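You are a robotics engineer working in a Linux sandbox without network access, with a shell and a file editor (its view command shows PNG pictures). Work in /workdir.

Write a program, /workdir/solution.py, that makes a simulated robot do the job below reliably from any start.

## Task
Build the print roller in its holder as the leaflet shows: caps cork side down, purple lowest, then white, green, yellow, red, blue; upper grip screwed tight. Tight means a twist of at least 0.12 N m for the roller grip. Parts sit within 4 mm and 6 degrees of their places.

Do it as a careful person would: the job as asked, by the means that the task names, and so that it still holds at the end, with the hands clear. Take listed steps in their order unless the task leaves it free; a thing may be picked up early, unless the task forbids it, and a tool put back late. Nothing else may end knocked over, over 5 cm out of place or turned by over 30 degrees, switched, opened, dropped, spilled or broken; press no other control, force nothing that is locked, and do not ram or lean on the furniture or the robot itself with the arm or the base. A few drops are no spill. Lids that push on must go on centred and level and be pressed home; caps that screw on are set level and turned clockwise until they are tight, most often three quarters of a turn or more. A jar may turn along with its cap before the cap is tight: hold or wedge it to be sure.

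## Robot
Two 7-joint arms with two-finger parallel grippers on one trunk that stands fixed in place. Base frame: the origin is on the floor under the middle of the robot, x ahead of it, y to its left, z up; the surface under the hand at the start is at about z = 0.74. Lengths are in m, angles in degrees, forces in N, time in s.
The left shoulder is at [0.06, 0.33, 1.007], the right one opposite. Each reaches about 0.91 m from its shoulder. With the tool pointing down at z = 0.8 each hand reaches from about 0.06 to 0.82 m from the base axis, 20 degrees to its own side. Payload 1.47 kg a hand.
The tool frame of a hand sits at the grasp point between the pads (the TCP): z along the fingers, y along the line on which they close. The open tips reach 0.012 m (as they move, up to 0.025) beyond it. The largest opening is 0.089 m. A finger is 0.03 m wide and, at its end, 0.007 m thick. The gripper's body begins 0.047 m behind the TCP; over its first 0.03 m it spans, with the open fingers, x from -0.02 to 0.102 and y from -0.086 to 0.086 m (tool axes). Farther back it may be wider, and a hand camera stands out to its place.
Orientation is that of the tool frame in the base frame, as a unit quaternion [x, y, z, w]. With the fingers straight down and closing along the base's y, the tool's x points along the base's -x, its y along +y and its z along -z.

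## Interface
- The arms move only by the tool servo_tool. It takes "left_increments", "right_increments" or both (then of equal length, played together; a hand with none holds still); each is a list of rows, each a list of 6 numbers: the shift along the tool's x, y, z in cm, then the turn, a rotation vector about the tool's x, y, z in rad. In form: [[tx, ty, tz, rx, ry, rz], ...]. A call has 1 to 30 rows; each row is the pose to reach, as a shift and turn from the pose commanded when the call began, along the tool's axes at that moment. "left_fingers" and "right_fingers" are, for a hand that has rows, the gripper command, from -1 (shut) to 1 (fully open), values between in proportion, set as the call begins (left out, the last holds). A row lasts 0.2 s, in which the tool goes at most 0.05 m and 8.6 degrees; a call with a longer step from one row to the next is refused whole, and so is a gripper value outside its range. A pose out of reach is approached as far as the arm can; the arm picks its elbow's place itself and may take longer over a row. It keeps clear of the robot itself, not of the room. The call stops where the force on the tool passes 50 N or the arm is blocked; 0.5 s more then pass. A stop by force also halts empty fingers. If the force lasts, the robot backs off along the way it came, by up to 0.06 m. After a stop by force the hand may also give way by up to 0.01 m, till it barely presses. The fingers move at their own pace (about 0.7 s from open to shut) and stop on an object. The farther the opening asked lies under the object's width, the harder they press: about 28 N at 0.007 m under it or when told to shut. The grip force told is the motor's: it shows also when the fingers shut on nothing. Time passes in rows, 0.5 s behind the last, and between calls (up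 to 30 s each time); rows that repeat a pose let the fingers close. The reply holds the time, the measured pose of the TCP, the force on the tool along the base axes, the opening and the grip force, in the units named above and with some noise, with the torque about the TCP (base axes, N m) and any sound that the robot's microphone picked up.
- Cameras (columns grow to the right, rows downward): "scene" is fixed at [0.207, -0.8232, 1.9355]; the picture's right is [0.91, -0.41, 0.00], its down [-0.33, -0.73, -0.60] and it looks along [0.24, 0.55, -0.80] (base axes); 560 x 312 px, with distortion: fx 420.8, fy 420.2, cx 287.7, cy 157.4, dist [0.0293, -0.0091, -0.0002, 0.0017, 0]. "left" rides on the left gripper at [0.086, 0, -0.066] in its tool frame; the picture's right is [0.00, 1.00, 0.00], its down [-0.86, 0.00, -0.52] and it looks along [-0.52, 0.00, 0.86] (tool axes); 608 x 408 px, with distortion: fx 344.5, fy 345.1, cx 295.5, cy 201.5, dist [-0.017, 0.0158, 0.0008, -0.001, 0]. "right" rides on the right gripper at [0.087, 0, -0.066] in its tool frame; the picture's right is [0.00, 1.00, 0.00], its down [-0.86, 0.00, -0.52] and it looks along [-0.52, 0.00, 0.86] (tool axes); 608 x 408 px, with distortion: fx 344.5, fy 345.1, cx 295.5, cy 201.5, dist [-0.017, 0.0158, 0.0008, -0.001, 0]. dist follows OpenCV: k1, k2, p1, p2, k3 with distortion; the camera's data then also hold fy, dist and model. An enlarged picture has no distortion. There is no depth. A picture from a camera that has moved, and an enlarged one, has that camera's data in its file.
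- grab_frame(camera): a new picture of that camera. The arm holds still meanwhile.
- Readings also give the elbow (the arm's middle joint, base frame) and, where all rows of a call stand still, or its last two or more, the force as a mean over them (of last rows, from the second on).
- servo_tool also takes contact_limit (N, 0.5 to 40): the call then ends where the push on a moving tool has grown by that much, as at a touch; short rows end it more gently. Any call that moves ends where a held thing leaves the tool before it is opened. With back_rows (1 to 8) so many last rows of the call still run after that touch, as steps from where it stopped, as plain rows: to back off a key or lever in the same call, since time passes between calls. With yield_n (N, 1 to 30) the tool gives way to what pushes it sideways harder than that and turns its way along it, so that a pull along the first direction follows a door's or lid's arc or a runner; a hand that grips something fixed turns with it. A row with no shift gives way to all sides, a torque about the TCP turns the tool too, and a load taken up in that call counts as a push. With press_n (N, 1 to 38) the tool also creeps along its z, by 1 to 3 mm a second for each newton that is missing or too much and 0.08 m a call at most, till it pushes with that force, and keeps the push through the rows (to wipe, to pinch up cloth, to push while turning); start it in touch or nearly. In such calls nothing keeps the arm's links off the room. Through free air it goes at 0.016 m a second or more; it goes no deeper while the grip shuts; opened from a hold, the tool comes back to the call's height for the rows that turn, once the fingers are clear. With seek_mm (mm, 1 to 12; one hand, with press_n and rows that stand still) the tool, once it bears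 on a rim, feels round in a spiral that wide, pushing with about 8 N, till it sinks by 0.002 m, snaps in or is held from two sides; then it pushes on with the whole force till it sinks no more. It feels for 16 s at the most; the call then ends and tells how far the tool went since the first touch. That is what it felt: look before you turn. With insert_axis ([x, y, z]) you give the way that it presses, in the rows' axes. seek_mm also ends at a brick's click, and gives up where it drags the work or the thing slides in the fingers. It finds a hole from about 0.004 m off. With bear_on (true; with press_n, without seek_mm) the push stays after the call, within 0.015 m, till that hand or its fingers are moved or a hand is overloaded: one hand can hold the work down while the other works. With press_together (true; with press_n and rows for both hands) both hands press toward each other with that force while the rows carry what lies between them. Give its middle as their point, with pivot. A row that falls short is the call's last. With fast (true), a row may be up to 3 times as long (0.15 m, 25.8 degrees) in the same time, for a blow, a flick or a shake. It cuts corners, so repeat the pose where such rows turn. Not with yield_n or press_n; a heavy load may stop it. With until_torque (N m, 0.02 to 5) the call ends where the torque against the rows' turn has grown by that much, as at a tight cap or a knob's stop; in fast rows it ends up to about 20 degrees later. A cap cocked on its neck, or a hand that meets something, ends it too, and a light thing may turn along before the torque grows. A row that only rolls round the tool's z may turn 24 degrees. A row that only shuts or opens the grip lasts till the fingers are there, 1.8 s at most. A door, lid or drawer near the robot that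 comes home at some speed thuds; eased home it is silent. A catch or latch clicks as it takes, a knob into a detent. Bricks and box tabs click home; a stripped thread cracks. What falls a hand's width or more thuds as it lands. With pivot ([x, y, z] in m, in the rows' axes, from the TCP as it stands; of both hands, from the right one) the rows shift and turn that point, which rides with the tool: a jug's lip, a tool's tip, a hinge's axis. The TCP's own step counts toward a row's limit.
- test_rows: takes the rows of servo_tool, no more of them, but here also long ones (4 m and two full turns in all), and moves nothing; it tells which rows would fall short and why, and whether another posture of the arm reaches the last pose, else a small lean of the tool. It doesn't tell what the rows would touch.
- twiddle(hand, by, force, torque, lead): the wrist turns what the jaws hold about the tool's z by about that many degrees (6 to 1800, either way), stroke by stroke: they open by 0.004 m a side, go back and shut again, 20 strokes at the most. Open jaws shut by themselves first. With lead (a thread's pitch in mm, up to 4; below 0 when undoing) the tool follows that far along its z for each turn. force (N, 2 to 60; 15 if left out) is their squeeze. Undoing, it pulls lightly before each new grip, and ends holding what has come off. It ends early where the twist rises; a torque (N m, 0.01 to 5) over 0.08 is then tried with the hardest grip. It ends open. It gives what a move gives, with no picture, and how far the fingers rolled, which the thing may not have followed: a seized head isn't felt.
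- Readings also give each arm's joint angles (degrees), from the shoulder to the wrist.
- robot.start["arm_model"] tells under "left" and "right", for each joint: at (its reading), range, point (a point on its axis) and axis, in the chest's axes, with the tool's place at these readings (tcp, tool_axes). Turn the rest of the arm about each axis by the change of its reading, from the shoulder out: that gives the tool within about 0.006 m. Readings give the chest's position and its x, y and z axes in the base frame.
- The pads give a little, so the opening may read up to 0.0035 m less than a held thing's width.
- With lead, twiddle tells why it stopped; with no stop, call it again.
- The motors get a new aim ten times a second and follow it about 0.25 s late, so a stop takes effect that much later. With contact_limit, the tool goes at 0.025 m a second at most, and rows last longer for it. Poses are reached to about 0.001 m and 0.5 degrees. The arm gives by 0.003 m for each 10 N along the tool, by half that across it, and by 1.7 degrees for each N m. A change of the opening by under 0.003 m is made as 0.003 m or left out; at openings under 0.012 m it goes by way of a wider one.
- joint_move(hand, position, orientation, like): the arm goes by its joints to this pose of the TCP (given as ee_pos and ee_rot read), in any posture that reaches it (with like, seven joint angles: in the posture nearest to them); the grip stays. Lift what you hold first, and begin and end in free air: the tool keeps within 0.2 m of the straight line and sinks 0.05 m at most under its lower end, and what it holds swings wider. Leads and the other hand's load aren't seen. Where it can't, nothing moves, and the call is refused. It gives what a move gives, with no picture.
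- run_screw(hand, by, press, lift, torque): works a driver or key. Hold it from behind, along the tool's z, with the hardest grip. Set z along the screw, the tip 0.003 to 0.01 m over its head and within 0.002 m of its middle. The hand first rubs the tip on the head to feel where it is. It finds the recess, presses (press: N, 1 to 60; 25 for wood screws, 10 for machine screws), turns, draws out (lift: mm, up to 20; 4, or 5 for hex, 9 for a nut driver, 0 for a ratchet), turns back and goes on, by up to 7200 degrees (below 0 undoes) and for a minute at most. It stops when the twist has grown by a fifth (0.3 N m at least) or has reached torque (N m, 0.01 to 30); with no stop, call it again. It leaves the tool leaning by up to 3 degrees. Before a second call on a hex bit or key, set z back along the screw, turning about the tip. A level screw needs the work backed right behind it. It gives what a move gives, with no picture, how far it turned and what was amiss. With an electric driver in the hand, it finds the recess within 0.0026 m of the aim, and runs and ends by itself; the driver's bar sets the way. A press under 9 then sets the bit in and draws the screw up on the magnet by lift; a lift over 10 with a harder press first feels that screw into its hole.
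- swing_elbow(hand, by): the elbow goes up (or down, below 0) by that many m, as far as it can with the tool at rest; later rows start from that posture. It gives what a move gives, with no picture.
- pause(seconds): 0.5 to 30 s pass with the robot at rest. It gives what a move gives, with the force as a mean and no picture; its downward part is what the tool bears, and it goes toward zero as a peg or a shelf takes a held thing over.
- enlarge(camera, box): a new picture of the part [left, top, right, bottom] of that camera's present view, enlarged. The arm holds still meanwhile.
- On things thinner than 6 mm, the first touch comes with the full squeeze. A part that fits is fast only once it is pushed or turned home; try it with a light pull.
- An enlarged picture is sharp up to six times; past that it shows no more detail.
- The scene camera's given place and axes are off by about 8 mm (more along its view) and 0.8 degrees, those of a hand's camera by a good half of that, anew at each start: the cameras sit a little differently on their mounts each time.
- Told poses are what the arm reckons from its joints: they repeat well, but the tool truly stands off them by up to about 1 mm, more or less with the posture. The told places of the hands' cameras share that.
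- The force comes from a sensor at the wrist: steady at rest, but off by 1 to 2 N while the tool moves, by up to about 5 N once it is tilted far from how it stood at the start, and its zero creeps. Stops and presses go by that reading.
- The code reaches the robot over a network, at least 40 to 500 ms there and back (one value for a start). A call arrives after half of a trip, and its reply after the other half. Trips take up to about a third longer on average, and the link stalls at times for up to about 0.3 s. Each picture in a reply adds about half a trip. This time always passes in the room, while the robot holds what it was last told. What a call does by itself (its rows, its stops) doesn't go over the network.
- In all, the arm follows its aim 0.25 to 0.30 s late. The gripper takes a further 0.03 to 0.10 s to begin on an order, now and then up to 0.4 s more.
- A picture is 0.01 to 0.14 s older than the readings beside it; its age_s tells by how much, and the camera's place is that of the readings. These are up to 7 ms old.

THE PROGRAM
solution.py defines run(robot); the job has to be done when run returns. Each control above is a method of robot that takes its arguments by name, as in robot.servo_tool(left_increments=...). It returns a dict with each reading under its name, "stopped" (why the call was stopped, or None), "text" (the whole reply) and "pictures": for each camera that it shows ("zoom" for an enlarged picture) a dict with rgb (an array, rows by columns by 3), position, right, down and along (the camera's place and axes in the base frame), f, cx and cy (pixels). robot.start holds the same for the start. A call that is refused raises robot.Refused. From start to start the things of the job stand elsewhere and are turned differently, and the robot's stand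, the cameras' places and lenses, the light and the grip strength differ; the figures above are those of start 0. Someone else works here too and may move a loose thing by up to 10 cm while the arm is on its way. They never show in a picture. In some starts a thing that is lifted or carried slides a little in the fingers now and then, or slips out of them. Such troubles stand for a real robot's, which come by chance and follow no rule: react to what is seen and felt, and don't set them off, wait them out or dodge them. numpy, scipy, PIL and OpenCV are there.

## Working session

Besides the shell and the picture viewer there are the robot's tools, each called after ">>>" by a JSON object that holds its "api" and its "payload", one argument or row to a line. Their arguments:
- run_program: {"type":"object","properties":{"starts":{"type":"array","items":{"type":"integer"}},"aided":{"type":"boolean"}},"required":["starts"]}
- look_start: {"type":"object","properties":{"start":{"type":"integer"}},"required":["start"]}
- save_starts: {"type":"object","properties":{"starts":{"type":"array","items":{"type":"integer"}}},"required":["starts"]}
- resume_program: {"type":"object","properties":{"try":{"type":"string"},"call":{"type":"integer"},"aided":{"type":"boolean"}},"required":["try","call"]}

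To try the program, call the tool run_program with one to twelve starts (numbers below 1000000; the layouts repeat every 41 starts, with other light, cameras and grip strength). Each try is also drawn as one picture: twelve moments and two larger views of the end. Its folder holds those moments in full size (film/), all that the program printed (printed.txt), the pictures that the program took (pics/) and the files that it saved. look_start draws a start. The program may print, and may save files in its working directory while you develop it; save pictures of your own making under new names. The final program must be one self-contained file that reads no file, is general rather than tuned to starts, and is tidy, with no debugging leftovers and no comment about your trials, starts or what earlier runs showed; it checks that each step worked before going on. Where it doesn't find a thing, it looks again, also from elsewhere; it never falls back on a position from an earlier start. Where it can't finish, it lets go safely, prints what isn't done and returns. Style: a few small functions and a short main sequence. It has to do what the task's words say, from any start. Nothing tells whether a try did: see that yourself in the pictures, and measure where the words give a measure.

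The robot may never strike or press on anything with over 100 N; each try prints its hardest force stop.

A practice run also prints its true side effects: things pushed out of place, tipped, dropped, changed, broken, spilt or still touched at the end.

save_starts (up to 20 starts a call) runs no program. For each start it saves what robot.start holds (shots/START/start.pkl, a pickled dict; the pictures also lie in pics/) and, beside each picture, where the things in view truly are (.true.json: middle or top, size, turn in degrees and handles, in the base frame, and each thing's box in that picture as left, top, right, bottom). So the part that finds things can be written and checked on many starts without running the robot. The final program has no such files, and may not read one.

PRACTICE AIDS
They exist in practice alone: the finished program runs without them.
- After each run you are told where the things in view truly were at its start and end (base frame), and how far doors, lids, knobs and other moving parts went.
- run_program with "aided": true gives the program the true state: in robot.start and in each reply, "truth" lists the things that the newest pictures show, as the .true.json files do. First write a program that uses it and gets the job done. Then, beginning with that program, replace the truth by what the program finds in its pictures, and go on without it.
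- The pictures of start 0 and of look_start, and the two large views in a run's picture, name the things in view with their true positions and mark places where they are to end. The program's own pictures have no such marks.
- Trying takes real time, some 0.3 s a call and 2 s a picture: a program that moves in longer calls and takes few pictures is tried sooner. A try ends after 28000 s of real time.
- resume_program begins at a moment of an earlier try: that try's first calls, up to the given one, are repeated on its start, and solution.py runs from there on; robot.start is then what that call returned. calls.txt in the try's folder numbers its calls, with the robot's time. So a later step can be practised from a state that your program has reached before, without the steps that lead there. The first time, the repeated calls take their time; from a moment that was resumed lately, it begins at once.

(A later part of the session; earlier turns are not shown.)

```bash
cd /workdir && cat src/h_main.py && cat src/e_arm.py
```

```text
# ---------------------------------------------------------------- the job

ORDER = ["axle", "core", "purple cap", "cork ring", "white cap", "cork ring", "green cap", "cork ring", "yellow cap",
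         "cork ring", "red cap", "cork ring", "blue cap", "end disc", "upper grip"]


def take(bench, things):
    """Picks one of the things up so that it can go on; if it rests awkwardly, it is first set down another way."""
    kind = things[0].kind
    for _ in range(4):
        for thing in things:
            bench.sought = [np.clip(thing.middle[:2], [0.4, -0.45], [0.72, 0.38])]
            if kind.shape is GRIP:
                find_hole(bench, thing)
            way = plan_pick(bench, thing, lambda arm, in_hand: plan_entry(bench, arm, kind, in_hand) is not None)
            if way:
                pick(bench, thing, *way)
                return way[0]
        for stance in sorted(kind.stances, key=lambda stance: -stance.pose[2, 2]):
            way = plan_pick(bench, thing, lambda arm, in_hand: plan_rest(bench, arm, thing, in_hand, stance))
            if way:
                pick(bench, thing, *way)
                set_down(bench, way[0], stance)
                break
    raise Trouble(f"the hands have no way to the {kind.name}")


def add_part(bench, name):
    things = [thing for thing in bench.loose if thing.kind.name == name]
    if not things:
        raise Trouble(f"the {name} is not in sight")
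    put_on(bench, take(bench, sorted(things, key=lambda thing: np.linalg.norm(thing.middle - bench.built[0].middle))))
    if not seated(bench, KINDS[name]):
        raise Trouble(f"the {name} is not in its place")


def missing(bench):
    return ORDER[len(bench.built[1:]):]


def free_hands(bench):
    """Sets down what a hand still holds, and opens the fingers."""
    for arm in bench.arms:
        arm.note(arm.robot.pause(seconds=1))
        if holds(arm):
            stances = [stance for stance in arm.held.kind.stances if plan_rest(bench, arm, arm.held, arm.in_hand, stance)]
            set_down(bench, arm, (stances or arm.held.kind.stances)[0])
        arm.held = None
        arm.set_fingers(0.06)


def take_stock(bench):
    """Finds out afresh what is built and where the other parts are."""
    free_hands(bench)
    if bench.floor > TABLE:
        for arm in bench.arms:
            arm.swing(HOME)
        for arm in bench.arms:
            calibrate(bench, arm)
    elif missing(bench):
        seated(bench, KINDS[missing(bench)[0]])
    if missing(bench):
        bench.survey(missing(bench))


def run(robot):
    bench, undone = Bench(robot), None
    for _ in range(12):
        try:
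            take_stock(bench)
            for name in missing(bench):
                add_part(bench, name)
            tighten(bench)
            undone = None
            break
        except (Trouble, robot.Refused) as trouble:
            print(f"Setback: {trouble}.")
            undone = [f"putting the {name} on" for name in missing(bench)] + ["tightening the upper grip"]
    try:
        free_hands(bench)
        for arm in bench.arms:
            bench.travel(arm, HOME)
    except (Trouble, robot.Refused) as trouble:
        print(f"The arms stay where they are: {trouble}.")
    print("Not done: " + ", ".join(undone) + "." if undone else "The roller is built and its upper grip is tight.")

# ---------------------------------------------------------------- the arms

class Trouble(Exception):
    """A step did not work."""


HOME = np.array([3, -42, 0, 136, 0, 66, 0]) * DEG
CAMERA = shift(0.086, 0, -0.066) @ turn("y", -31.1) @ turn("z", 90)
FULL_OPENING = 0.089


def tip_length(opening):
    """How far the finger tips reach beyond the TCP; they swing forward as they close."""
    return np.sqrt(0.054 ** 2 - ((opening - 0.018) / 2) ** 2) - 0.029


def finger_shape(opening):
    gap, tip = opening / 2 / MM, tip_length(opening) / MM
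    blocks = [(15.5, 0, 7.5, tip - 45, tip + 0.5), (9, 7, 13, tip - 45, tip - 7), (11, 2, 40, -70, tip - 38)]
    return Shape([(rectangle(-half, half, *sorted([side * (gap + inner), side * (gap + outer)])), low, high)
                  for half, inner, outer, low, high in blocks for side in (-1, 1)])


def hand_balls(opening):
    """Balls (x, y, z, radius) that cover the hand, in the tool frame."""
    gap, tip = opening / 2 / MM, tip_length(opening) / MM
    half = [(x, gap + 4, tip - back, 4.5) for x in (-10.5, 0, 10.5) for back in (4.5, 14, 26, 38)]
    half += [(0, gap + 8, tip - 24, 9), (0, gap + 10, tip - 44, 13), (0, gap + 28, -66, 18),
             (0, 30, -70, 25), (0, 22, -100, 32), (0, 14, -130, 38)]
    middle = [(0, 0, -70, 25), (-40, 0, -83, 21), (-40, 0, -103, 21), (88, 0, -68, 22), (66, 0, -85, 11),
              (48, 0, -98, 11), (0, 0, -165, 55), (0, 0, -210, 52), (0, 0, -250, 52)]
    return np.array(half + [(x, -y, z, radius) for x, y, z, radius in half] + middle) * MM


def placed(pose, balls):
    return np.column_stack([carried(pose, balls[:, :3]), balls[:, 3]])


class Chain:
    """An arm's kinematics, from the model that the robot tells."""

    def __init__(self, start, side):
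        model = start["arm_model"][side]
        chest = frame(np.array(start["chest axes"]).T, start["chest position"])
        self.zero, self.range = np.array(model["at"]) * DEG, np.array(model["range"]) * DEG
        self.points = carried(chest, model["point"])
        self.axes = np.array(model["axis"]) @ chest[:3, :3].T
        self.axes /= np.linalg.norm(self.axes, axis=1, keepdims=True)
        self.tool = chest @ frame(np.array(model["tool_axes"]).T, model["tcp"])
        self.shoulder = self.points[0]

    def forward(self, joints):
        """The tool's pose, and each joint's point and axis."""
        pose, points, axes = np.eye(4), [], []
        for point, axis, angle in zip(self.points, self.axes, joints - self.zero):
            points.append(pose[:3, :3] @ point + pose[:3, 3])
            axes.append(pose[:3, :3] @ axis)
            swing = rotation_by(axis * angle)
            pose = pose @ frame(swing, point - swing @ point)
        return pose @ self.tool, np.array(points), np.array(axes)

    def solve(self, target, joints, ease=0.0):
        """Joints near the given ones that reach the target, or None. Ease draws them to a plain posture."""
        low, high = self.range[:, 0] + 6 * DEG, self.range[:, 1] - 6 * DEG
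        low[3] = 27 * DEG
        for count in range(60):
            pose, points, axes = self.forward(joints)
            miss = np.r_[target[:3, 3] - pose[:3, 3], 0.2 * cv2.Rodrigues(target[:3, :3] @ pose[:3, :3].T)[0][:, 0]]
            easing = ease if count < 25 else 0.0
            if not easing and np.linalg.norm(miss) < 0.2 * MM:
                return joints
            rates = np.vstack([np.cross(axes, pose[:3, 3] - points).T, 0.2 * axes.T])
            back = rates.T @ np.linalg.inv(rates @ rates.T + 1e-5 * np.eye(6))
            pull = -easing * joints * [0.3, 0, 1, 0, 0.3, 0, 0.1]
            change = back @ miss + pull - back @ (rates @ pull)
            joints = np.clip(joints + change * min(1, 0.3 / np.abs(change).max()), low, high)
        return None

    def postures(self, target):
        """Elbow-up postures that reach the target, the plainest first."""
        way = target[:3, 3] - 0.247 * target[:3, 2] - self.shoulder
        if np.linalg.norm(way) > 0.725:
            return
        swing = heading(way) * self.axes[0, 2]
        for roll, bend in ((0, 30), (0, -30), (80, 50), (-80, 50), (140, 60), (-140, 60)):
            seed = np.array([swing, 15, 0, 110, roll, bend, 0]) * DEG
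            pose, _, axes = self.forward(seed)
            twist = np.arctan2(np.cross(pose[:3, 1], target[:3, 1]) @ axes[6], pose[:3, 1] @ target[:3, 1])
            seed[6] = np.clip(twist, -160 * DEG, 160 * DEG)
            joints = self.solve(target, seed, ease=0.3)
            if joints is not None and (abs(joints / DEG - [0, 0, 0, 0, roll, 0, 0])[:5:2] < [110, 75, 100]).all():
                yield joints

    def balls(self, joints, hand):
        """Balls that cover the forearm and the hand."""
        pose, points, _ = self.forward(joints)
        forearm = np.column_stack([np.linspace(points[3], points[5], 6), np.linspace(0.075, 0.06, 6)])
        return np.vstack([forearm, placed(pose, hand)])


class Arm:
    """One arm with its hand and camera; it keeps the last readings and the pose last commanded."""

    def __init__(self, robot, side):
        self.robot, self.side = robot, side
        self.chain = Chain(robot.start, side)
        self.mount, self.mount_error = CAMERA, np.eye(4)
        self.held, self.in_hand = None, None
        self.note(robot.start)

    def note(self, reply, aim=None):
        def read(name):
            return np.array(reply[f"{self.side}_{name}"], float)

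        self.pose = frame(Rotation.from_quat(read("ee_rot")).as_matrix(), read("ee_pos"))
        self.joints, self.opening = read("joint angles") * DEG, float(read("opening"))
        self.force = read("ft_force")
        arrived = aim is not None and not reply["stopped"] and distance(self.pose, aim) < 3 * MM
        self.aim = aim if arrived else self.pose
        return reply

    def balls(self, joints):
        """Balls that cover the forearm, the hand and what it holds."""
        load = [Thing(self.held.kind, self.in_hand).balls()] if self.held else []
        return self.chain.balls(joints, np.vstack([hand_balls(self.opening)] + load))

    def play(self, poses, opening=None, **options):
        """Moves the tool through these poses; returns why it stopped, or None."""
        if opening is not None:
            options[f"{self.side}_fingers"] = float(np.clip(2 * opening / FULL_OPENING - 1, -1, 1))
        for first in range(0, len(poses), 30):
            batch = poses[first:first + 30]
            rows = [as_step(inverse(self.aim) @ pose) * [100, 100, 100, 1, 1, 1] for pose in batch]
            options[f"{self.side}_increments"] = np.array(rows).tolist()
            stopped = self.note(self.robot.servo_tool(**options), batch[-1])["stopped"]
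            if stopped:
                return stopped
        return None

    def slide(self, target, pace=0.03, **options):
        """Moves the tool in a straight line, by pace a row; returns why it stopped, or None."""
        start, step = self.aim, as_step(inverse(self.aim) @ target)
        count = int(max(np.linalg.norm(step[:3]) / pace, np.linalg.norm(step[3:]) / (6 * DEG))) + 1
        stopped = self.play([start @ nudge(step * (k + 1) / count) for k in range(count)], **options)
        if stopped:
            done = as_step(inverse(start) @ self.pose)[:3] @ step[:3] / (step[:3] @ step[:3] + 1e-12)
            self.aim = start @ nudge(step * np.clip(done, 0, 1))
        return stopped

    def rock(self, point, degrees):
        """Rolls the tool once round a cone about the point while it pushes down a little."""
        pivot, start = shift(*point), self.aim
        rolls = [np.array([np.cos(k * np.pi / 6), np.sin(k * np.pi / 6), np.sin(k * np.pi / 3)]) * min(1, k / 2, 8 - k / 2)
                 for k in range(17)]
        self.play([shift(z=-4 * MM) @ pivot @ frame(rotation_by(roll * degrees * DEG)) @ inverse(pivot) @ start
                   for roll in rolls])
        self.aim = shift(z=-4 * MM) @ start

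    def settle(self, target):
        """Comes down on the target from above, and again until the readings agree with it."""
        for _ in range(5):
            self.slide(shift(z=8 * MM) @ target)
            self.slide(target, pace=5 * MM)
            if np.linalg.norm((self.pose - target)[:2, 3]) < 0.45 * MM:
                return
            self.aim = frame(self.aim[:3, :3], self.pose[:3, 3])

    def weigh(self):
        """The downward force on the tool at rest."""
        self.note(self.robot.pause(seconds=1), self.aim)
        return -self.force[2]

    def set_fingers(self, opening):
        self.play([self.aim] * 2, opening)

    def swing(self, joints):
        """Goes by the joints to a posture; returns why it stopped, or None."""
        target = self.chain.forward(joints)[0]
        try:
            reply = self.robot.joint_move(hand=self.side, position=target[:3, 3].tolist(), like=(joints / DEG).tolist(),
                                          orientation=Rotation.from_matrix(target[:3, :3]).as_quat().tolist())
            return self.note(reply, target)["stopped"]
        except self.robot.Refused:  # as where two joints line up: the same way then goes in rows
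            way = np.linspace(self.joints, joints, int(abs(joints - self.joints).sum() / (4 * DEG)) + 2)
            return self.play([self.chain.forward(posture)[0] for posture in way[1:]])

    def look(self, at=None, screens=()):
        """A picture from the hand's camera, enlarged on the balls (x, y, z, radius) if any are given."""
        if at is None:
            picture = self.robot.grab_frame(camera=self.side)["pictures"][self.side]
        else:
            picture = self.robot.enlarge(camera=self.side, box=self.box_round(np.array(at)))["pictures"]["zoom"]
        view = View(picture, self.mount_error, screens)
        view.tool = view.told @ inverse(self.mount)
        view.screens.append(Thing(Kind("fingers", finger_shape(self.opening)), view.tool))
        return view

    def box_round(self, balls):
        picture = self.robot.start["pictures"][self.side]
        size = np.array(picture["rgb"].shape[1::-1])
        local = carried(inverse(self.pose @ self.mount @ self.mount_error), balls[:, :3])
        pixels = np.array([picture["cx"], picture["cy"]]) + picture["f"] * local[:, :2] / local[:, 2:]
        radii = picture["f"] * balls[:, 3:] / local[:, 2:]
        low, high = (pixels - radii).min(0), (pixels + radii).max(0)
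        half = size * np.clip(((high - low) / size).max(), 1 / 6, 0.98) / 2
        middle = np.clip((low + high) / 2, half, size - half)
        return [int(edge) for edge in np.r_[middle - half, middle + half]]
```

```bash
cd /workdir && cat src/a_geom.py src/b_shape.py src/c_view.py
```

```text
import functools
import heapq
import itertools

import cv2
import numpy as np
from scipy.optimize import least_squares
from scipy.spatial.transform import Rotation

MM = 0.001
DEG = np.pi / 180
UP = np.array([0.0, 0.0, 1.0])


# ---------------------------------------------------------------- poses (4 x 4 matrices)

def frame(rotation=None, at=(0, 0, 0)):
    pose = np.eye(4)
    if rotation is not None:
        pose[:3, :3] = rotation
    pose[:3, 3] = at
    return pose


def shift(x=0.0, y=0.0, z=0.0):
    return frame(at=(x, y, z))


def rotation_by(vector):
    return cv2.Rodrigues(np.asarray(vector, float))[0]


def turn(axis, degrees):
    return frame(rotation_by(np.eye(3)["xyz".index(axis)] * degrees * DEG))


def nudge(step):
    """The pose of a six-vector: a shift, then a rotation vector."""
    return frame(rotation_by(step[3:]), step[:3])


def as_step(pose):
    return np.r_[pose[:3, 3], Rotation.from_matrix(pose[:3, :3]).as_rotvec()]


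def inverse(pose):
    return frame(pose[:3, :3].T, -pose[:3, :3].T @ pose[:3, 3])


def distance(pose, other):
    """How far two poses are apart; a turn counts as the way of a point 8 cm out."""
    step = as_step(inverse(pose) @ other)
    return np.linalg.norm(step[:3]) + 0.08 * np.linalg.norm(step[3:])


def carried(pose, points):
    return np.asarray(points) @ pose[:3, :3].T + pose[:3, 3]


def heading(vector):
    return np.arctan2(vector[1], vector[0]) / DEG


def wrapped(angle, period=360.0):
    return (angle + period / 2) % period - period / 2


def leaning(azimuth, lean):
    """Fingers down, leaning toward the azimuth, with the camera on the upper side."""
    return turn("z", azimuth) @ turn("y", -lean) @ turn("x", 180)


# ---------------------------------------------------------------- shapes (drawn in mm)

def polygon(radius, corners):
    angles = np.arange(corners) * 2 * np.pi / corners
    return radius * MM * np.column_stack([np.cos(angles), np.sin(angles)])


def circle(diameter):
    return polygon(diameter / 2, 48)


def hexagon(across_flats):
    return polygon(across_flats / np.sqrt(3), 6)


def rectangle(x0, x1, y0, y1):
    return np.array([[x0, y0], [x1, y0], [x1, y1], [x0, y1]]) * MM


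class Prism:
    """A convex outline drawn up along z, with or without a hole through it."""

    def __init__(self, outline, low, high, hole=None):
        self.outline, self.low, self.high = outline, low * MM, high * MM
        self.hole = None if hole is None else Prism(hole, low, high)
        sides = np.roll(outline, -1, 0) - outline
        normals = np.column_stack([sides[:, 1], -sides[:, 0], 0 * sides[:, 0]])
        normals /= np.linalg.norm(normals, axis=1, keepdims=True)
        self.limits = np.r_[(normals[:, :2] * outline).sum(1), self.high, -self.low]
        self.normals = np.vstack([normals, UP, -UP])

    def crossed(self, starts, ways):
        """The share of each ray that runs through material."""
        rate = ways @ self.normals.T + 1e-12
        reach = (self.limits - starts @ self.normals.T) / rate
        share = np.where(rate > 0, reach, 1).min(1).clip(max=1) - np.where(rate < 0, reach, 0).max(1)
        return share.clip(0) - (self.hole.crossed(starts, ways) if self.hole else 0)

    def distance(self, points):
        beyond = points @ self.normals.T - self.limits
        aside, along = beyond[:, :-2].max(1), beyond[:, -2:].max(1)
        return np.hypot(aside.clip(0), along.clip(0)) + np.maximum(aside, along).clip(max=0)

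    def long_edges(self, eye):
        corners = self.outline
        if len(corners) > 6:
            radius = np.linalg.norm(corners[0])
            aside = np.arccos(radius / max(radius, np.linalg.norm(eye[:2])))
            angles = heading(eye) * DEG + np.array([-aside, aside])
            corners = radius * np.column_stack([np.cos(angles), np.sin(angles)])
        long = self.high - self.low > 15 * MM
        return [(np.r_[c, self.low], np.r_[c, self.high]) for c in corners if long]


class Shape:
    """Prisms along z, and the rims (outline, z) that show as edges on them."""

    def __init__(self, prisms, rims=()):
        self.prisms = [Prism(*prism) for prism in prisms]
        self.rims = [np.column_stack([outline, np.full(len(outline), z * MM)]) for outline, z in rims]
        self.length = max(prism.high for prism in self.prisms)
        self.radius = max(np.linalg.norm(prism.outline, axis=1).max() for prism in self.prisms)
        self.middle = self.length / 2 * UP

    def distance(self, points):
        return np.min([prism.distance(points) for prism in self.prisms], 0)

    def hides(self, points, eye):
        ways = eye - points
        crossed = np.max([prism.crossed(points, ways) for prism in self.prisms], 0)
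        return crossed * np.linalg.norm(ways, axis=1) > 0.3 * MM

    @functools.cache
    def inner_points(self):
        points = np.mgrid[-81:82:3, -60:61:3, 3:self.length / MM:4].reshape(3, -1).T * MM
        clear = [prism.hole.distance(points) > 2 * MM for prism in self.prisms if prism.hole]
        points = points[np.all([self.distance(points) < -2 * MM] + clear, 0)]
        return points[::len(points) // 200 + 1]

    def edges(self, eye):
        """Points on the edges that show from the eye, and their directions."""
        lines = [line for rim in self.rims for line in zip(rim, np.roll(rim, -1, 0))]
        lines += [line for prism in self.prisms for line in prism.long_edges(eye)]
        first, last = np.array(lines).transpose(1, 0, 2)
        lengths = np.linalg.norm(last - first, axis=1)
        counts = np.clip(np.round(lengths / (1.2 * MM)), 1, 24).astype(int)
        line = np.repeat(np.arange(len(counts)), counts)
        share = np.concatenate([(np.arange(n) + 1) / (n + 1) for n in counts])
        points = first[line] + share[:, None] * (last - first)[line]
        shown = ~self.hides(points, eye)
        return points[shown], ((last - first) / lengths[:, None])[line][shown]


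def box(x0, x1, y0, y1, z0, z1):
    return Shape([(rectangle(x0, x1, y0, y1), z0, z1)])


def washer(outline, hole, height):
    return Shape([(outline, 0, height, hole)], itertools.product([outline, hole], [0, height]))


PLATE = rectangle(-40, 40, -60, 60)
HOLDER = Shape([(PLATE, 0, 8), (circle(52.2), 8, 45.3, hexagon(22.7))],
               [(PLATE, 0), (PLATE, 8), (circle(52.2), 8), (circle(52.2), 45.7), (hexagon(22.7), 45.2)])
HANDLE, ROD = (hexagon(22.1), 1.2, 70), (circle(7.6), 70, 199)
AXLE = Shape([HANDLE, ROD, (circle(7), 199, 208)],
             [(hexagon(22.1), 1.2), (hexagon(22.1), 70), (circle(7.6), 70), (circle(5.5), 209)])
CORE = Shape([(circle(36.1), 0, 8), (hexagon(16), 8, 127.7), (hexagon(13.4), 127.7, 129)],
             [(circle(36.1), 0), (circle(36.1), 8), (hexagon(16), 8), (hexagon(16), 127.7),
              (hexagon(13.4), 129), (circle(8.6), 129)])
CAP = Shape([(circle(40.2), 0, 2, hexagon(16.75)), (circle(39.4), 2, 11.8, hexagon(16.75))],
            [(circle(40.2), 0), (circle(39.4), 11.3), (hexagon(16.75), 0), (hexagon(16.75), 12)])
RING = washer(circle(31.1), circle(19.25), 8)
DISC = washer(circle(36.2), hexagon(16.8), 8)
GRIP = Shape([(hexagon(22.1), 0, 68.6), (hexagon(19.1), 68.6, 70.1)],
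             [(hexagon(22.1), 0), (circle(8.4), 0), (hexagon(22.1), 68.6), (hexagon(19.1), 70.1)])

REST = Shape([(rectangle(-80, 80, -25, 25), 0, 19)], [(rectangle(-80, 80, -25, 25), 5)])
BOTTLE_CAP = Shape([(circle(31), 0, 13)], [(circle(30), 12)])
TOPS = {HOLDER: HOLDER,
        AXLE: Shape([(circle(7.6), 150, 199), (circle(7), 199, 208)], [(circle(7), 207), (circle(5.5), 209)]),
        CORE: Shape([(hexagon(16), 100, 127.7), (hexagon(13.4), 127.7, 129)],
                    [(hexagon(16), 127.7), (hexagon(13.4), 129), (circle(8.6), 129)])}
GRIP_HOLE = Shape([(hexagon(22.1), 0, 1)], [(circle(8.4), 0)])

# ---------------------------------------------------------------- fitting shapes to pictures

class View:
    """A picture without distortion, with its camera's pose and the things that stand in its way."""

    def __init__(self, picture, mount_error, screens=()):
        self.f, self.centre = picture["f"], np.array([picture["cx"], picture["cy"]])
        self.rgb = picture["rgb"]
        if "dist" in picture:
            plain = np.array([[self.f, 0, self.centre[0]], [0, self.f, self.centre[1]], [0, 0, 1]])
            lens = plain.copy()
            lens[1, 1] = picture["fy"]
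            self.rgb = cv2.undistort(self.rgb, lens, np.asarray(picture["dist"], float), None, plain)
        axes = np.column_stack([picture["right"], picture["down"], picture["along"]])
        self.told = frame(Rotation.from_matrix(axes).as_matrix(), picture["position"])
        self.pose = self.told @ mount_error
        self.screens = list(screens)

    def project(self, points):
        local = carried(inverse(self.pose), points)
        return self.centre + self.f * local[..., :2] / np.maximum(local[..., 2:], 1e-3)

    def shows(self, points):
        pixels = self.project(points)
        shown = ((pixels > 4) & (pixels < np.array(self.rgb.shape[1::-1]) - 5)).all(1)
        for thing in self.screens:
            back = inverse(thing.pose)
            shown &= ~thing.shape.hides(carried(back, points), carried(back, self.pose[:3, 3]))
        return shown

    def pixels_per_m(self, point):
        return self.f / max(carried(inverse(self.pose), point)[2], 0.02)

    def sample(self, image, pixels):
        pixels = np.asarray(pixels, np.float32)
        return cv2.remap(image, pixels[..., 0], pixels[..., 1], cv2.INTER_LINEAR,
                         borderMode=cv2.BORDER_REPLICATE)

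    def outline(self, shape, pose):
        """The shape's visible edge points (in its own frame), their pixels and their normals."""
        points, ways = shape.edges(carried(inverse(pose), self.pose[:3, 3]))
        shown = self.shows(carried(pose, points))
        points, ways = points[shown], ways[shown]
        pixels = self.project(carried(pose, points))
        along = self.project(carried(pose, points + 0.1 * MM * ways)) - pixels
        along /= np.linalg.norm(along, axis=1, keepdims=True) + 1e-12
        return points, pixels, along[:, ::-1] * [1, -1]

    def smooth(self, blur):
        """The picture on a scale that evens out light and shade, and the grain of its gradient."""
        image = cv2.GaussianBlur(np.sqrt(self.rgb.astype(np.float32) + 4), (0, 0), blur)
        grain = np.median(np.linalg.norm(image[::4, 2::4] - image[::4, :-2:4], axis=2)) / 2
        return image, max(grain, 0.004)


def best_overlap(view, shape, guesses, reach):
    """Slides each guess across the picture, up to reach, to where its edges match best."""
    scale = view.pixels_per_m(carried(guesses[0], shape.middle))
    stride = max(1.0, 0.4 * MM * scale, reach * scale / 20)
    image, grain = view.smooth(stride)
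    dy, dx = np.gradient(image, axis=(0, 1))
    tensor = np.dstack([(dx * dx).sum(2), (dx * dy).sum(2), (dy * dy).sum(2)])
    span = np.arange(-int(reach * scale / stride), int(reach * scale / stride) + 1) * stride
    moves = np.array(list(itertools.product(span, span)))
    best = (-1.0, guesses[0])
    for guess in guesses:
        points, pixels, normals = view.outline(shape, guess)
        if len(points) < 8:
            continue
        xx, xy, yy = view.sample(tensor, pixels[:, None] + moves).transpose(2, 0, 1)
        nx, ny = normals[:, :1], normals[:, 1:]
        across = xx * nx * nx + 2 * xy * nx * ny + yy * ny * ny
        whole = xx + yy + (3 * grain) ** 2
        scores = ((across / whole) ** 4 * whole ** 0.2).mean(0)
        if scores.max() > best[0]:
            depth = carried(inverse(view.pose), carried(guess, points))[:, 2].mean()
            move = view.pose[:3, :2] @ moves[scores.argmax()] * depth / view.f
            best = (scores.max(), shift(*move) @ guess)
    return best[1]


def edge_offsets(view, image, pixels, normals, window):
    """For each pixel, how far along its normal the likeliest edge lies, and how strong it is."""
    steps = np.arange(-int(window) - 2, int(window) + 3)
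    along = normals[:, ::-1] * [1, -1]
    line = pixels[:, None] + steps[:, None] * normals[:, None]
    profile = np.mean([view.sample(image, line + k * along[:, None]) for k in (-1.5, 0, 1.5)], 0)
    slope = np.linalg.norm(profile[:, 2:] - profile[:, :-2], axis=2) / 2
    before, here, after = slope[:, :-2], slope[:, 1:-1], slope[:, 2:]
    peaks = np.where((here >= before) & (here > after), here, 0)
    pick = np.arange(len(pixels)), (np.sqrt(peaks) * np.exp(-(steps[2:-2] / window) ** 2)).argmax(1)
    bend = np.minimum(before[pick] - 2 * here[pick] + after[pick], -1e-9)
    fraction = np.clip((before[pick] - after[pick]) / (2 * bend), -0.5, 0.5)
    return steps[2:-2][pick[1]] + fraction, peaks[pick]


def fit_edges(view, shape, start, expected, pivot, spread):
    """Refines a pose, held near the expected one by the spread (mm, degrees) along the pivot's axes.

    Returns the pose and the share of the shape's visible edges that the picture confirms."""
    def pose_at(step):
        return pivot @ nudge(step) @ inverse(pivot) @ expected

    spread = np.asarray(spread) * np.repeat([MM, DEG], 3)
    scale = view.pixels_per_m(carried(start, shape.middle))
    image, grain = view.smooth(max(0.8, 0.08 * MM * scale))
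    step = as_step(inverse(pivot) @ start @ inverse(expected) @ pivot)
    for width in (1.6, 1.2, 0.9, 0.7, 0.5, 0.4, 0.4):
        points, pixels, normals = view.outline(shape, pose_at(step))
        if len(points) < 12:
            return start, 0.0
        window = max(2.0, width * MM * scale)
        offsets, strength = edge_offsets(view, image, pixels, normals, window)
        trust = strength ** 2 / (strength ** 2 + (4 * grain) ** 2)
        moved = [view.project(carried(pose_at(step + d), points)) for d in np.eye(6) * 1e-5]
        rates = np.column_stack([((m - pixels) * normals).sum(1) for m in moved]) / 1e-5
        noise = max(1.0, 0.3 * MM * scale)
        change = np.zeros(6)
        for _ in range(4):
            misses = offsets - rates @ change
            weights = trust / (1 + (misses / (0.4 * window)) ** 2) ** 2 / noise ** 2
            normal = rates.T @ (rates * weights[:, None]) + np.diag(spread ** -2.0)
            change = np.linalg.solve(normal, rates.T @ (weights * offsets) - step / spread ** 2)
        step += change
    confirmed = (np.abs(misses) < max(1.0, 0.35 * MM * scale)) & (strength > 3 * grain)
    return pose_at(step), confirmed.mean()
```

```bash
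cd /workdir && cat src/d_find.py src/f_bench.py dev.py res.py
```

```text
# ---------------------------------------------------------------- finding things on the table

TABLE = 0.74
CELL = 2 * MM
ANY = (-99, 999)
TINTS = {  # ranges of hue, saturation, and brightness against the table around
    "purple": ((245, 290), (0.3, 1), ANY), "white": (ANY, (0, 0.22), (1.2, 99)),
    "green": ((110, 165), (0.3, 1), ANY), "yellow": ((39, 70), (0.2, 1), ANY),
    "red": ((-20, 13), (0.35, 1), ANY), "blue": ((195, 240), (0.3, 1), ANY),
    "wood": ((17, 63), (0.17, 0.66), ANY), "dark": (ANY, (0, 0.35), (0, 0.78))}


class Stance:
    """A way for a thing to rest: its pose at the origin, its tinted patches, and what it lies on."""

    def __init__(self, pose, patches, yaws=(0,), on=()):
        self.pose, self.patches, self.yaws, self.on = pose, patches, yaws, list(on)

    @functools.cache
    def stencil(self, shape):
        """Weights, seen from above, that are positive on the shape and negative on a band round it."""
        span = np.arange(-60, 61) * CELL
        back = inverse(self.pose)
        points = carried(back, [(x, y, -MM) for x in span for y in span])
        inside = shape.hides(points, carried(back, 9 * UP)).reshape(len(span), -1).astype(np.float32)
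        band = cv2.dilate(inside, np.ones((9, 9))) - cv2.dilate(inside, np.ones((3, 3)))
        edge = 60 - int(np.hypot(*(np.argwhere(band) - 60).T).max().clip(max=60))
        return (inside / inside.sum() - band / band.sum())[edge:121 - edge, edge:121 - edge]


class Kind:
    def __init__(self, name, shape, stances=(), width=0):
        self.name, self.shape, self.stances, self.width = name, shape, stances, width * MM


class Thing:
    def __init__(self, kind, pose):
        self.kind, self.shape, self.pose = kind, kind.shape, pose

    @property
    def middle(self):
        return carried(self.pose, self.shape.middle)

    def distance(self, points):
        return self.shape.distance(carried(inverse(self.pose), points))

    def balls(self, low=0.0, high=None):
        """Balls (x, y, z, radius) that cover the thing between these heights on its axis."""
        heights = np.linspace(low, high or self.shape.length, int(self.shape.length / 0.02) + 2)
        return np.column_stack([carried(self.pose, np.outer(heights, UP)), np.full(len(heights), self.shape.radius)])


def upright(shape, tint, yaws=(0,)):
    return Stance(np.eye(4), [(tint, shape)], yaws)


def lying(patches, height, middle, dip, step, on=()):
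    """The axis along x and a flat up, with the point at middle on the axis at this height (mm)."""
    pose = shift(z=height * MM) @ turn("y", 90 + dip) @ turn("z", 30) @ shift(z=-middle * MM)
    return Stance(pose, patches, range(0, 360, step), on)


def cap_kind(tint):
    return Kind(f"{tint} cap", CAP, [upright(CAP, tint)], 41)


AXLE_PATCHES = [("wood", Shape([HANDLE])), ("white", Shape([ROD]))]
KINDS = {kind.name: kind for kind in [
    Kind("holder", HOLDER, [upright(Shape([(PLATE, 0, 8, circle(56))]), "blue", range(-90, 90, 10))]),
    Kind("axle rest", REST, [upright(REST, "wood", range(0, 180, 4))]),
    Kind("axle", AXLE, [lying(AXLE_PATCHES, 23, 104.5, 0, 3, [REST]), lying(AXLE_PATCHES, 9.1, 104.5, 3.1, 3)], 7.6),
    Kind("core", CORE, [upright(CORE, "dark"), lying([("dark", CORE)], 13.3, 64.5, 4.7, 5)], 16),
    Kind("upper grip", GRIP, [lying([("wood", GRIP)], 11, 35, 0, 10), upright(GRIP, "wood")], 22),
    *map(cap_kind, ["purple", "white", "green", "yellow", "red", "blue"]),
    Kind("cork ring", RING, [upright(RING, "wood")], 31),
    Kind("end disc", DISC, [upright(DISC, "dark")], 36),
    Kind("bottle cap", BOTTLE_CAP, [upright(BOTTLE_CAP, tint) for tint in ("white", "yellow", "purple")])]}


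class Plan:
    """The table from above, as a wide view shows it; rows run along x and columns along y."""

    def __init__(self, view):
        self.view = view
        grid = np.mgrid[0.22:1.05:CELL, -0.75:0.75:CELL].transpose(1, 2, 0)
        points = np.dstack([grid, np.full(grid.shape[:2], TABLE + 10 * MM)])
        coarse = view.shows(points[::4, ::4].reshape(-1, 3)).reshape(points[::4, ::4, 0].shape)
        rows, columns = np.nonzero(coarse)
        crop = np.s_[4 * rows.min():4 * rows.max(), 4 * columns.min():4 * columns.max()]
        self.points, self.shown = points[crop], coarse.repeat(4, 0).repeat(4, 1)[crop]
        rgb = view.sample(cv2.GaussianBlur(view.rgb, (0, 0), 0.6), view.project(self.points))
        table = np.median(rgb[self.shown], 0)
        self.grey = np.where(self.shown, rgb.mean(2), table.mean())
        hue, saturation, _ = cv2.split(cv2.cvtColor((rgb / table).astype(np.float32), cv2.COLOR_RGB2HSV))
        around = cv2.medianBlur(self.grey.astype(np.uint8), 41)
        colours = (hue + 30) % 360 - 30, saturation, self.grey / (around + 1.0)
        self.tinted = {tint: np.all([(low <= value) & (value <= high) for value, (low, high) in zip(colours, ranges)],
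                                    0).astype(np.float32) * self.shown for tint, ranges in TINTS.items()}

    def matches(self, stance):
        """The scores and poses of the places where the stance's patches match."""
        scores = np.mean([[cv2.filter2D(self.tinted[tint], -1, turned(stance.stencil(shape), yaw),
                                        borderType=cv2.BORDER_CONSTANT) for yaw in stance.yaws]
                          for tint, shape in stance.patches], 0)
        best = scores.max(0)
        while best.max() > 0.45:
            row, column = np.unravel_index(best.argmax(), best.shape)
            yaw = stance.yaws[scores[:, row, column].argmax()]
            yield best[row, column], shift(*self.points[row, column, :2], TABLE) @ turn("z", yaw) @ stance.pose
            best[max(0, row - 12):row + 13, max(0, column - 12):column + 13] = 0

    def cover(self, stance, pose):
        """The share of each patch that has its tint here, for the patches in sight."""
        eye, corner = self.view.pose[:3, 3], self.points[0, 0]
        for tint, shape in stance.patches:
            points = carried(pose, shape.inner_points())
            points = points[self.view.shows(points)]
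            if len(points) > 0.7 * len(shape.inner_points()):
                seen = eye + (points - eye) * (corner[2] - eye[2]) / (points[:, 2:] - eye[2])
                yield self.view.sample(self.tinted[tint], (seen - corner)[None, :, 1::-1] / CELL).mean()

    def lines(self, mask, length):
        """The points of the mask that lie in straight runs of this length (x, y in cells)."""
        inner = cv2.erode(self.shown.astype(np.uint8), np.ones((7, 7)), borderValue=0)
        wide = cv2.dilate(inner * (mask > 0), np.ones((3, 3)))
        return self.points[cv2.morphologyEx(wide, cv2.MORPH_OPEN, np.ones(length), borderValue=0) > 0]


def turned(image, degrees):
    middle = (len(image) - 1) / 2
    return cv2.warpAffine(image, cv2.getRotationMatrix2D((middle, middle), degrees, 1), image.shape)


def fit_resting(view, shape, pose, reach, yaws=(0,)):
    """Fits a thing that rests near this pose; returns its pose and the confirmed share of its edges."""
    spot = shift(*carried(pose, shape.middle))
    start = best_overlap(view, shape, [spot @ turn("z", yaw) @ inverse(spot) @ pose for yaw in yaws], reach)
    return fit_edges(view, shape, start, start, shift(*carried(start, shape.middle)), [5, 5, 0.3, 0.2, 0.2, 5])


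def spot(plans, kind, count, known, least=0.2):
    """Up to count things of this kind that match at least so well, the surest first, apart from the known things."""
    def beneath(thing, others):
        return [other.shape for other in others if other.distance(thing.middle[None]) < 8 * MM]

    sightings, found = [], []
    for plan, stance in itertools.product(plans, kind.stances):
        for score, pose in itertools.islice(plan.matches(stance), count + 3):
            yaws = range(0, 60, 10) if len(stance.yaws) == 1 else (-3, 0, 3)
            pose, share = fit_resting(plan.view, kind.shape, pose, 8 * MM, yaws)
            covers = [cover for other in plans for cover in other.cover(stance, pose)]
            worth = score * share * np.sum(covers) / (len(covers) + 0.1) * (1 if stance is kind.stances[0] else 0.7)
            if worth > least and beneath(Thing(kind, pose), known) == stance.on:
                sightings.append((worth, Thing(kind, pose)))
    for worth, thing in sorted(sightings, key=lambda sighting: -sighting[0]):
        if not beneath(thing, found):
            thing.worth = worth
            found.append(thing)
    return found[:count]


def leaflet_foot(plans, holder):
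    """Points (x, y) on the leaflets' lower edges: long, sharp steps from the table to white."""
    steps = [plan.lines(np.roll(plan.grey, -2, 0) > 1.3 * np.roll(plan.grey, 2, 0).clip(np.median(plan.grey)), (1, 40))
             for plan in plans]
    points = np.vstack(steps)[:, :2]
    points = np.unique(points[points[:, 0] > holder.middle[0] + 0.14].round(2), axis=0)
    return points[points[:, 0] < points[:, 0].min(initial=9) + 0.05]


def wall_side(plans):
    """The y of the wooden trim where the table meets the wall on the left."""
    trim = np.vstack([plan.lines(plan.tinted["wood"], (100, 1)) for plan in plans])[:, 1]
    return trim[trim > 0.42].min(initial=0.68)


# ---------------------------------------------------------------- the bench: what stands where, and moving about it

SURVEY = [(x, side * y) for side in (1, -1) for x, y in [(0.56, 0.03), (0.68, 0.28), (0.46, 0.28)]]
WIDER_SURVEY = [(x, side * y) for side in (1, -1) for x, y in [(0.38, 0.1), (0.72, 0.1), (0.74, 0.33), (0.5, 0.36)]]
OTHER_THINGS = {"axle rest": 1, "bottle cap": 9}


class Bench:
    def __init__(self, robot):
        self.arms = [Arm(robot, "left"), Arm(robot, "right")]
        self.loose, self.built = [], []
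        self.failed = []  # the tool's poses in the grasps that did not work
        self.sought = []  # the place over the part that was last sought
        self.floor = TABLE + CORE.length  # until the first survey, anything may stand up to this height
        self.foot, self.wall = np.zeros((0, 2)), 0.46

    def clearance(self, balls, ignore=()):
        """The least gap between the balls and the room or its things."""
        points, radii = balls[:, :3], balls[:, 3]
        x, y, z = points.T
        leaflets = np.maximum(0.85 * (self.foot[:, :1] + 0.6 * (z - TABLE) - x), abs(self.foot[:, 1:] - y) - 5 * MM)
        above = z - self.floor + np.where(radii < 5 * MM, 8 * MM, 0)  # finger tips may skim the table
        gaps = [above, self.wall - y, leaflets.min(0, initial=9)]
        for thing in self.loose + self.built:
            bounds = np.linalg.norm(points - thing.middle, axis=1) - thing.shape.length / 2 - thing.shape.radius
            if thing not in ignore and (bounds - radii).min() < 0.03:
                gaps.append(thing.distance(points))
        return (np.min(gaps, 0) - radii).min()

    def passable(self, arm, route):
        """Whether the straight ways in joint space between these postures are free."""
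        ends = [self.clearance(arm.balls(route[k])) for k in (0, -1)]
        for leg, (first, last) in enumerate(zip(route, route[1:])):
            for share in np.linspace(0, 1, int(abs(last - first).max() * 40) + 2):
                least = min([0.02] + [gap + way * 0.04 for gap, way in zip(ends, (leg + share, len(route) - 1 - leg - share))])
                if self.clearance(arm.balls(first + share * (last - first))) < least - 6 * MM:
                    return False
        return True

    def route(self, arm, goal):
        """The postures on the arm's lowest free way to the goal, or None."""
        for via, height in itertools.product(([], [HOME]), (0, 0.86, 0.93, 1.0, 1.07, 1.14)):
            stops = [raised(arm, arm.joints, height), *via, raised(arm, goal, height), goal]
            stops = [stop for stop, before in zip(stops, [arm.joints] + stops) if stop is not before]
            if self.passable(arm, [arm.joints] + stops):
                return stops
        return None

    def travel(self, arm, goal):
        """Takes the arm to a posture, with the other arm out of the way."""
        for other in self.arms:
            if other is not arm and goal is not HOME and abs(other.joints - HOME).max() > 15 * DEG:
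                self.travel(other, HOME)
        stops = self.route(arm, goal)
        if stops is None:
            raise Trouble(f"the {arm.side} arm has no free way")
        for stop in stops:
            stopped = arm.swing(stop)
            if stopped:
                raise Trouble(f"the {arm.side} arm was stopped on its way: {stopped}")

    def posture(self, arm, poses, ignore=(), opening=None, margin=2 * MM):
        """Joints for the first pose, from which the tool can slide through the others; or None."""
        hand = hand_balls(opening or arm.opening)
        for first in itertools.islice(arm.chain.postures(poses[0]), 2):
            joints = first
            for pose in poses:
                joints = arm.chain.solve(pose, joints)
                if joints is None:
                    break
                balls = arm.chain.balls(joints, hand)
                if self.clearance(balls, ignore) < margin or (balls @ [0, 1, 0, 1.5]).max() > self.wall:
                    break
            else:
                return first
        return None

    def views_from(self, arm, places):
        """Wide views straight down from those of the places (x, y) that lie on the arm's side."""
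        for x, y in places:
            joints = self.posture(arm, [shift(x, y, 1.09) @ leaning(0, 31)]) if y * arm.chain.shoulder[1] > 0 else None
            if joints is not None:
                self.travel(arm, joints)
                yield arm.look(screens=self.built[1:])

    def look_at(self, balls, ways):
        """An enlarged view of the balls from the first of these offsets that a camera can reach."""
        point = balls[:, :3].mean(0)
        arms = sorted(self.arms, key=lambda arm: np.linalg.norm(arm.pose[:3, 3] - point))
        for arm, way, aside, lean in itertools.product(arms, ways, (0, -30, 30, -60, 60), (45, 31, 58, 15, 0)):
            tool = leaning(heading(point - arm.chain.shoulder) + aside, lean)
            right, down, ahead = -(tool @ CAMERA)[:3, :3].T @ way
            if abs(right) < 0.55 * ahead and -0.4 * ahead < down < 0.05 * ahead:
                joints = self.posture(arm, [shift(*point + way - (tool @ CAMERA)[:3, 3]) @ tool], margin=0.02)
                if joints is not None and self.route(arm, joints):
                    self.travel(arm, joints)
                    return arm.look(balls)
        raise Trouble("no camera gets a clear view")

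    def survey(self, names):
        """Looks the table over for the named parts and for what else stands on it; if parts lack, from more places."""
        plans = []
        for places, least in ((SURVEY + self.sought, 0.4), (WIDER_SURVEY, 0.2)):
            plans += [Plan(view) for arm in self.arms for view in self.views_from(arm, places)]
            if self.floor > TABLE:
                self.floor, self.foot, self.wall = TABLE, leaflet_foot(plans, self.built[0]), wall_side(plans)
            self.loose = []
            for name, kind in KINDS.items():
                if name in names:
                    self.loose += spot(plans, kind, names.count(name), self.built[:1] + self.loose, least)
                elif name in OTHER_THINGS:
                    self.loose += spot(plans, kind, OTHER_THINGS[name], self.built[:1] + self.loose)
            if sum(thing.kind.name in names for thing in self.loose) == len(names):
                break


def raised(arm, joints, height):
    """The posture with the tool lifted to this height, and drawn in as far as that needs."""
    pose = arm.chain.forward(joints)[0]
    inward = (arm.chain.shoulder - pose[:3, 3]) * [1, 1, 0]
    for share in (0, 0.07, 0.15) if pose[2, 3] < height - 0.02 else ():
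        lifted = arm.chain.solve(shift(*inward * share) @ shift(z=height - pose[2, 3]) @ pose, joints)
        if lifted is not None:
            return lifted
    return joints


def calibrate(bench, arm):
    """Finds the holder, and from its looks on several sides how the hand's camera truly sits."""
    sightings = (spot([Plan(view)], KINDS["holder"], 1, []) for view in bench.views_from(arm, SURVEY + WIDER_SURVEY))
    holder = next(itertools.chain.from_iterable(sightings), None)
    if holder is None:
        raise Trouble("the holder is not in sight")
    top, views, seen, mounts = carried(holder.pose, HOLDER.length * UP), [], [], []
    for aside, lean in ((-45, 12), (45, 12), (35, 50), (0, 31), (-35, 50)):
        tool = leaning(heading(top - arm.chain.shoulder) + aside, lean)
        eye = top - (tool @ CAMERA)[:3, :3] @ [0, -0.03, 0.26]
        joints = bench.posture(arm, [shift(*eye - (tool @ CAMERA)[:3, 3]) @ tool])
        if joints is not None:
            bench.travel(arm, joints)
            view = arm.look(holder.balls())
            depths = [shift(*view.pose[:3, 2] * depth * MM) @ holder.pose for depth in range(-18, 19, 4)]
            pose = best_overlap(view, HOLDER, depths, 12 * MM)
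            for _ in range(2):
                pose, share = fit_edges(view, HOLDER, pose, pose, pose, [8, 8, 8, 2, 2, 2])
            if share > 0.65:
                views.append(view)
                seen.append(inverse(view.pose) @ pose)
                mounts.append(as_step(inverse(CAMERA) @ inverse(arm.pose) @ view.told))
    if len(views) < 3:
        raise Trouble(f"the {arm.side} camera does not show the holder well")

    def stand(values):
        return shift(*holder.pose[:3, 3]) @ nudge(np.r_[values[6:9], 0, 0, values[9] + heading(holder.pose[:3, 0]) * DEG])

    def misses(values):
        steps = [as_step(inverse(stand(values)) @ view.told @ nudge(values[:6]) @ pose) for view, pose in zip(views, seen)]
        return np.r_[(np.array(steps) / np.repeat([0.5 * MM, 0.1 * DEG], 3)).ravel(),
                     values[:6] / np.repeat([5 * MM, 0.5 * DEG], 3), (stand(values)[2, 3] - TABLE) / (0.5 * MM)]

    values = least_squares(misses, np.zeros(10), x_scale=MM, loss="soft_l1").x
    arm.mount, arm.mount_error = CAMERA @ nudge(np.mean(mounts, 0)), nudge(values[:6])
    bench.built = [Thing(holder.kind, stand(values))]


# ================= development suffix
import pickle, time, sys, traceback
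np.set_printoptions(precision=1, suppress=True, linewidth=200)
LOG = []
import builtins
TR = []
def print(*a):
    TR.append(' '.join(map(str, a)))
    if sys._getframe(1).f_code.co_name in ('run', 'body'): builtins.print(f'[{STATE["n"]}]', *a)
STATE = dict(n=0, robot=None, t=0)
def _st(pose): return as_step(pose) / np.repeat([MM, DEG], 3)
_fit = fit_edges
def fit_edges(view, shape, start, expected, pivot, spread):
    pose, share = _fit(view, shape, start, expected, pivot, spread)
    who = sys._getframe(1).f_code.co_name
    if who == 'fit_resting': who = sys._getframe(2).f_code.co_name
    if who not in ('spot',):
        if who != 'calibrate':
            print(f'   fit {who} #{view.n} share {share:.2f}', _st(inverse(pivot) @ pose @ inverse(expected) @ pivot))
        im = np.ascontiguousarray(getattr(view, 'drawn', view.rgb[:, :, ::-1]).copy())
        for p in view.outline(shape, pose)[1]:
            cv2.circle(im, (int(p[0] * 8), int(p[1] * 8)), 7, (255, 0, 255), -1, cv2.LINE_AA, 3)
        view.drawn = im
        cv2.imwrite(f'fit_{view.n:03d}.jpg', im)
        LOG.append(dict(who=who, n=view.n, shape=next((k for k, v in globals().items() if v is shape), None), start=start, expected=expected, pivot=pivot, spread=spread, pose=pose, share=share))
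    return pose, share
_look = Arm.look
def look(self, at=None, screens=()):
    view = _look(self, at, screens)
    view.n = STATE['n']
    LOG.append(dict(who='look', n=view.n, side=self.side, pose=view.pose, told=view.told, tool=view.tool, opening=self.opening, zoom=at is not None,
                    held=self.held and (self.held.kind.name, self.in_hand.copy()), built=[(t.kind.name, t.pose.copy()) for t in STATE['bench'].built]))
    return view
Arm.look = look
class Spy:
    def __init__(s, robot): s.robot = robot; s.start = robot.start
    def __getattr__(s, name):
        f = getattr(s.robot, name)
        if name == 'Refused': return f
        def call(**kw):
            r = f(**kw); STATE['n'] += 1
            STATE['t'] = r.get('time_s', STATE['t'])
            if r.get('stopped') or 'sound' in r['text'] or 'hear' in r['text']:
                print('  !', STATE['n'], name, (r.get('stopped') or '')[:90], [l for l in r['text'].split('\n') if 'sound' in l or 'hear' in l])
            if 'truth' in r: STATE['truth'] = r['truth']
            return r
        return call
def trace(name, info=lambda r, *a, **k: ''):
    owner, attr = (globals()[name.split('.')[0]], name.split('.')[1]) if '.' in name else (None, name)
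    f = getattr(owner, attr) if owner else globals()[attr]
    def g(*a, **k):
        n0, c0 = STATE['n'], time.process_time()
        try: r = f(*a, **k)
        except Exception as e:
            print(f'{name} [{n0}-{STATE["n"]}] RAISED {e!r}'); raise
        print(f'{name} [{n0}-{STATE["n"]}] t={STATE["t"]:.0f} cpu={time.process_time() - c0:.1f}', info(r, *a, **k))
        return r
    setattr(owner, attr, g) if owner else globals().__setitem__(attr, g)
def _tl(t): return f'az {facing(t):.0f} lean {np.degrees(np.arccos(-t[2, 2])) * np.sign(t[2, 0]):.0f}'
_init = Bench.__init__
def init(self, robot): STATE['bench'] = self; _init(self, robot)
Bench.__init__ = init
trace('calibrate', lambda r, b, a: (_st(a.mount_error), _st(inverse(CAMERA) @ a.mount), _st(b.built[0].pose)))
trace('Bench.survey', lambda r, b, *a, **k: ' '.join(f'{t.kind.name[:6]}({t.middle[0]:.3f},{t.middle[1]:.3f}|{t.worth:.2f})' for t in b.loose if t.shape is not BOTTLE_CAP) + f' foot {b.foot.min(0, initial=9) * 1000} {b.foot.max(0, initial=0) * 1000} wall {b.wall:.3f}')
trace('plan_pick', lambda r, b, t, *a: (t.kind.name, r and (r[0].side, _tl(r[1]), r[2] / DEG)))
trace('pick', lambda r, b, t, arm, *a: (t.middle * 1000, f'opening {arm.opening * 1000:.1f}'))
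trace('line_up', lambda r, b, arm: (_tl(r), arm.joints / DEG, _st(inverse(r) @ arm.pose)))
trace('lower', lambda r, b, arm: (r, arm.force))
trace('Arm.rock')
trace('set_down', lambda r, b, arm, st: b.loose[-1].middle * 1000)
trace('find_hole', lambda r, b, g: heading(g.pose[:3, 2]))
trace('rise_of', lambda r, b, p, *a: (p.kind.name, r and round(r * 1000, 1)))
trace('screw', lambda r, a, d: (r, a.pose[:3, 3] * 1000, a.joints[6] / DEG))
trace('tighten')
trace('Arm.weigh', lambda r, a: r)
trace('start_thread', lambda r, *a: r)
_add = add_part
def add_part(bench, name):
    LOG.append(dict(who='state', n=STATE['n'], name=name, built=[(t.kind.name, t.pose.tolist()) for t in bench.built], loose=[(t.kind.name, t.pose.tolist()) for t in bench.loose],
                    foot=bench.foot.tolist(), wall=float(bench.wall), mounts=[(a.mount.tolist(), a.mount_error.tolist()) for a in bench.arms]))
    print(f'== {name} at call {STATE["n"]}')
    return _add(bench, name)
def restore(robot, S):
    b = Bench(robot); b.floor = TABLE; b.foot = np.array(S['foot']).reshape(-1, 2); b.wall = S['wall']
    b.built = [Thing(KINDS[n], np.array(p)) for n, p in S['built']]; b.loose = [Thing(KINDS[n], np.array(p)) for n, p in S['loose']]
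    for a, (m, e) in zip(b.arms, S['mounts']): a.mount, a.mount_error = np.array(m), np.array(e)
    robot.start['pictures'] = {s: dict(rgb=np.zeros((408, 608, 3)), cx=c[0], cy=c[1], f=c[2]) for s, c in S['cams'].items()}
    return b
_run = run
def run(robot):
    try: _run(Spy(robot))
    except Exception: print(traceback.format_exc()[-900:])
    pickle.dump(LOG, open('log.pkl', 'wb')); open('trace.txt', 'w').write('\n'.join(TR) + '\n')
# python3 res.py RUN CALL body.py : solution.py that restores the bench of RUN at CALL and runs body(bench, robot)
import sys,pickle,os,json,glob
run,call,body=sys.argv[1],int(sys.argv[2]),sys.argv[3]
L=pickle.load(open(f'runs/{run}/log.pkl','rb'))
S=[l for l in L if l['who']=='state' and l['n']<=call][-1]
s=run.split('start')[1]
S['cams']={}
for side in('left','right'):
    j=json.load(open(glob.glob(f'runs/{run}/pics/000_{side}.json')[0])); S['cams'][side]=(j['cx'],j['cy'],j['f'])
open('x_res.py','w').write(f"\nS={S!r}\n"+open(body).read()+"\ndef _run(robot):\n    STATE['n']=%d\n    body(restore(robot,S),robot)\n"%call)
os.system('./mk.sh x_res.py'); print(S['name'],S['n'])
```

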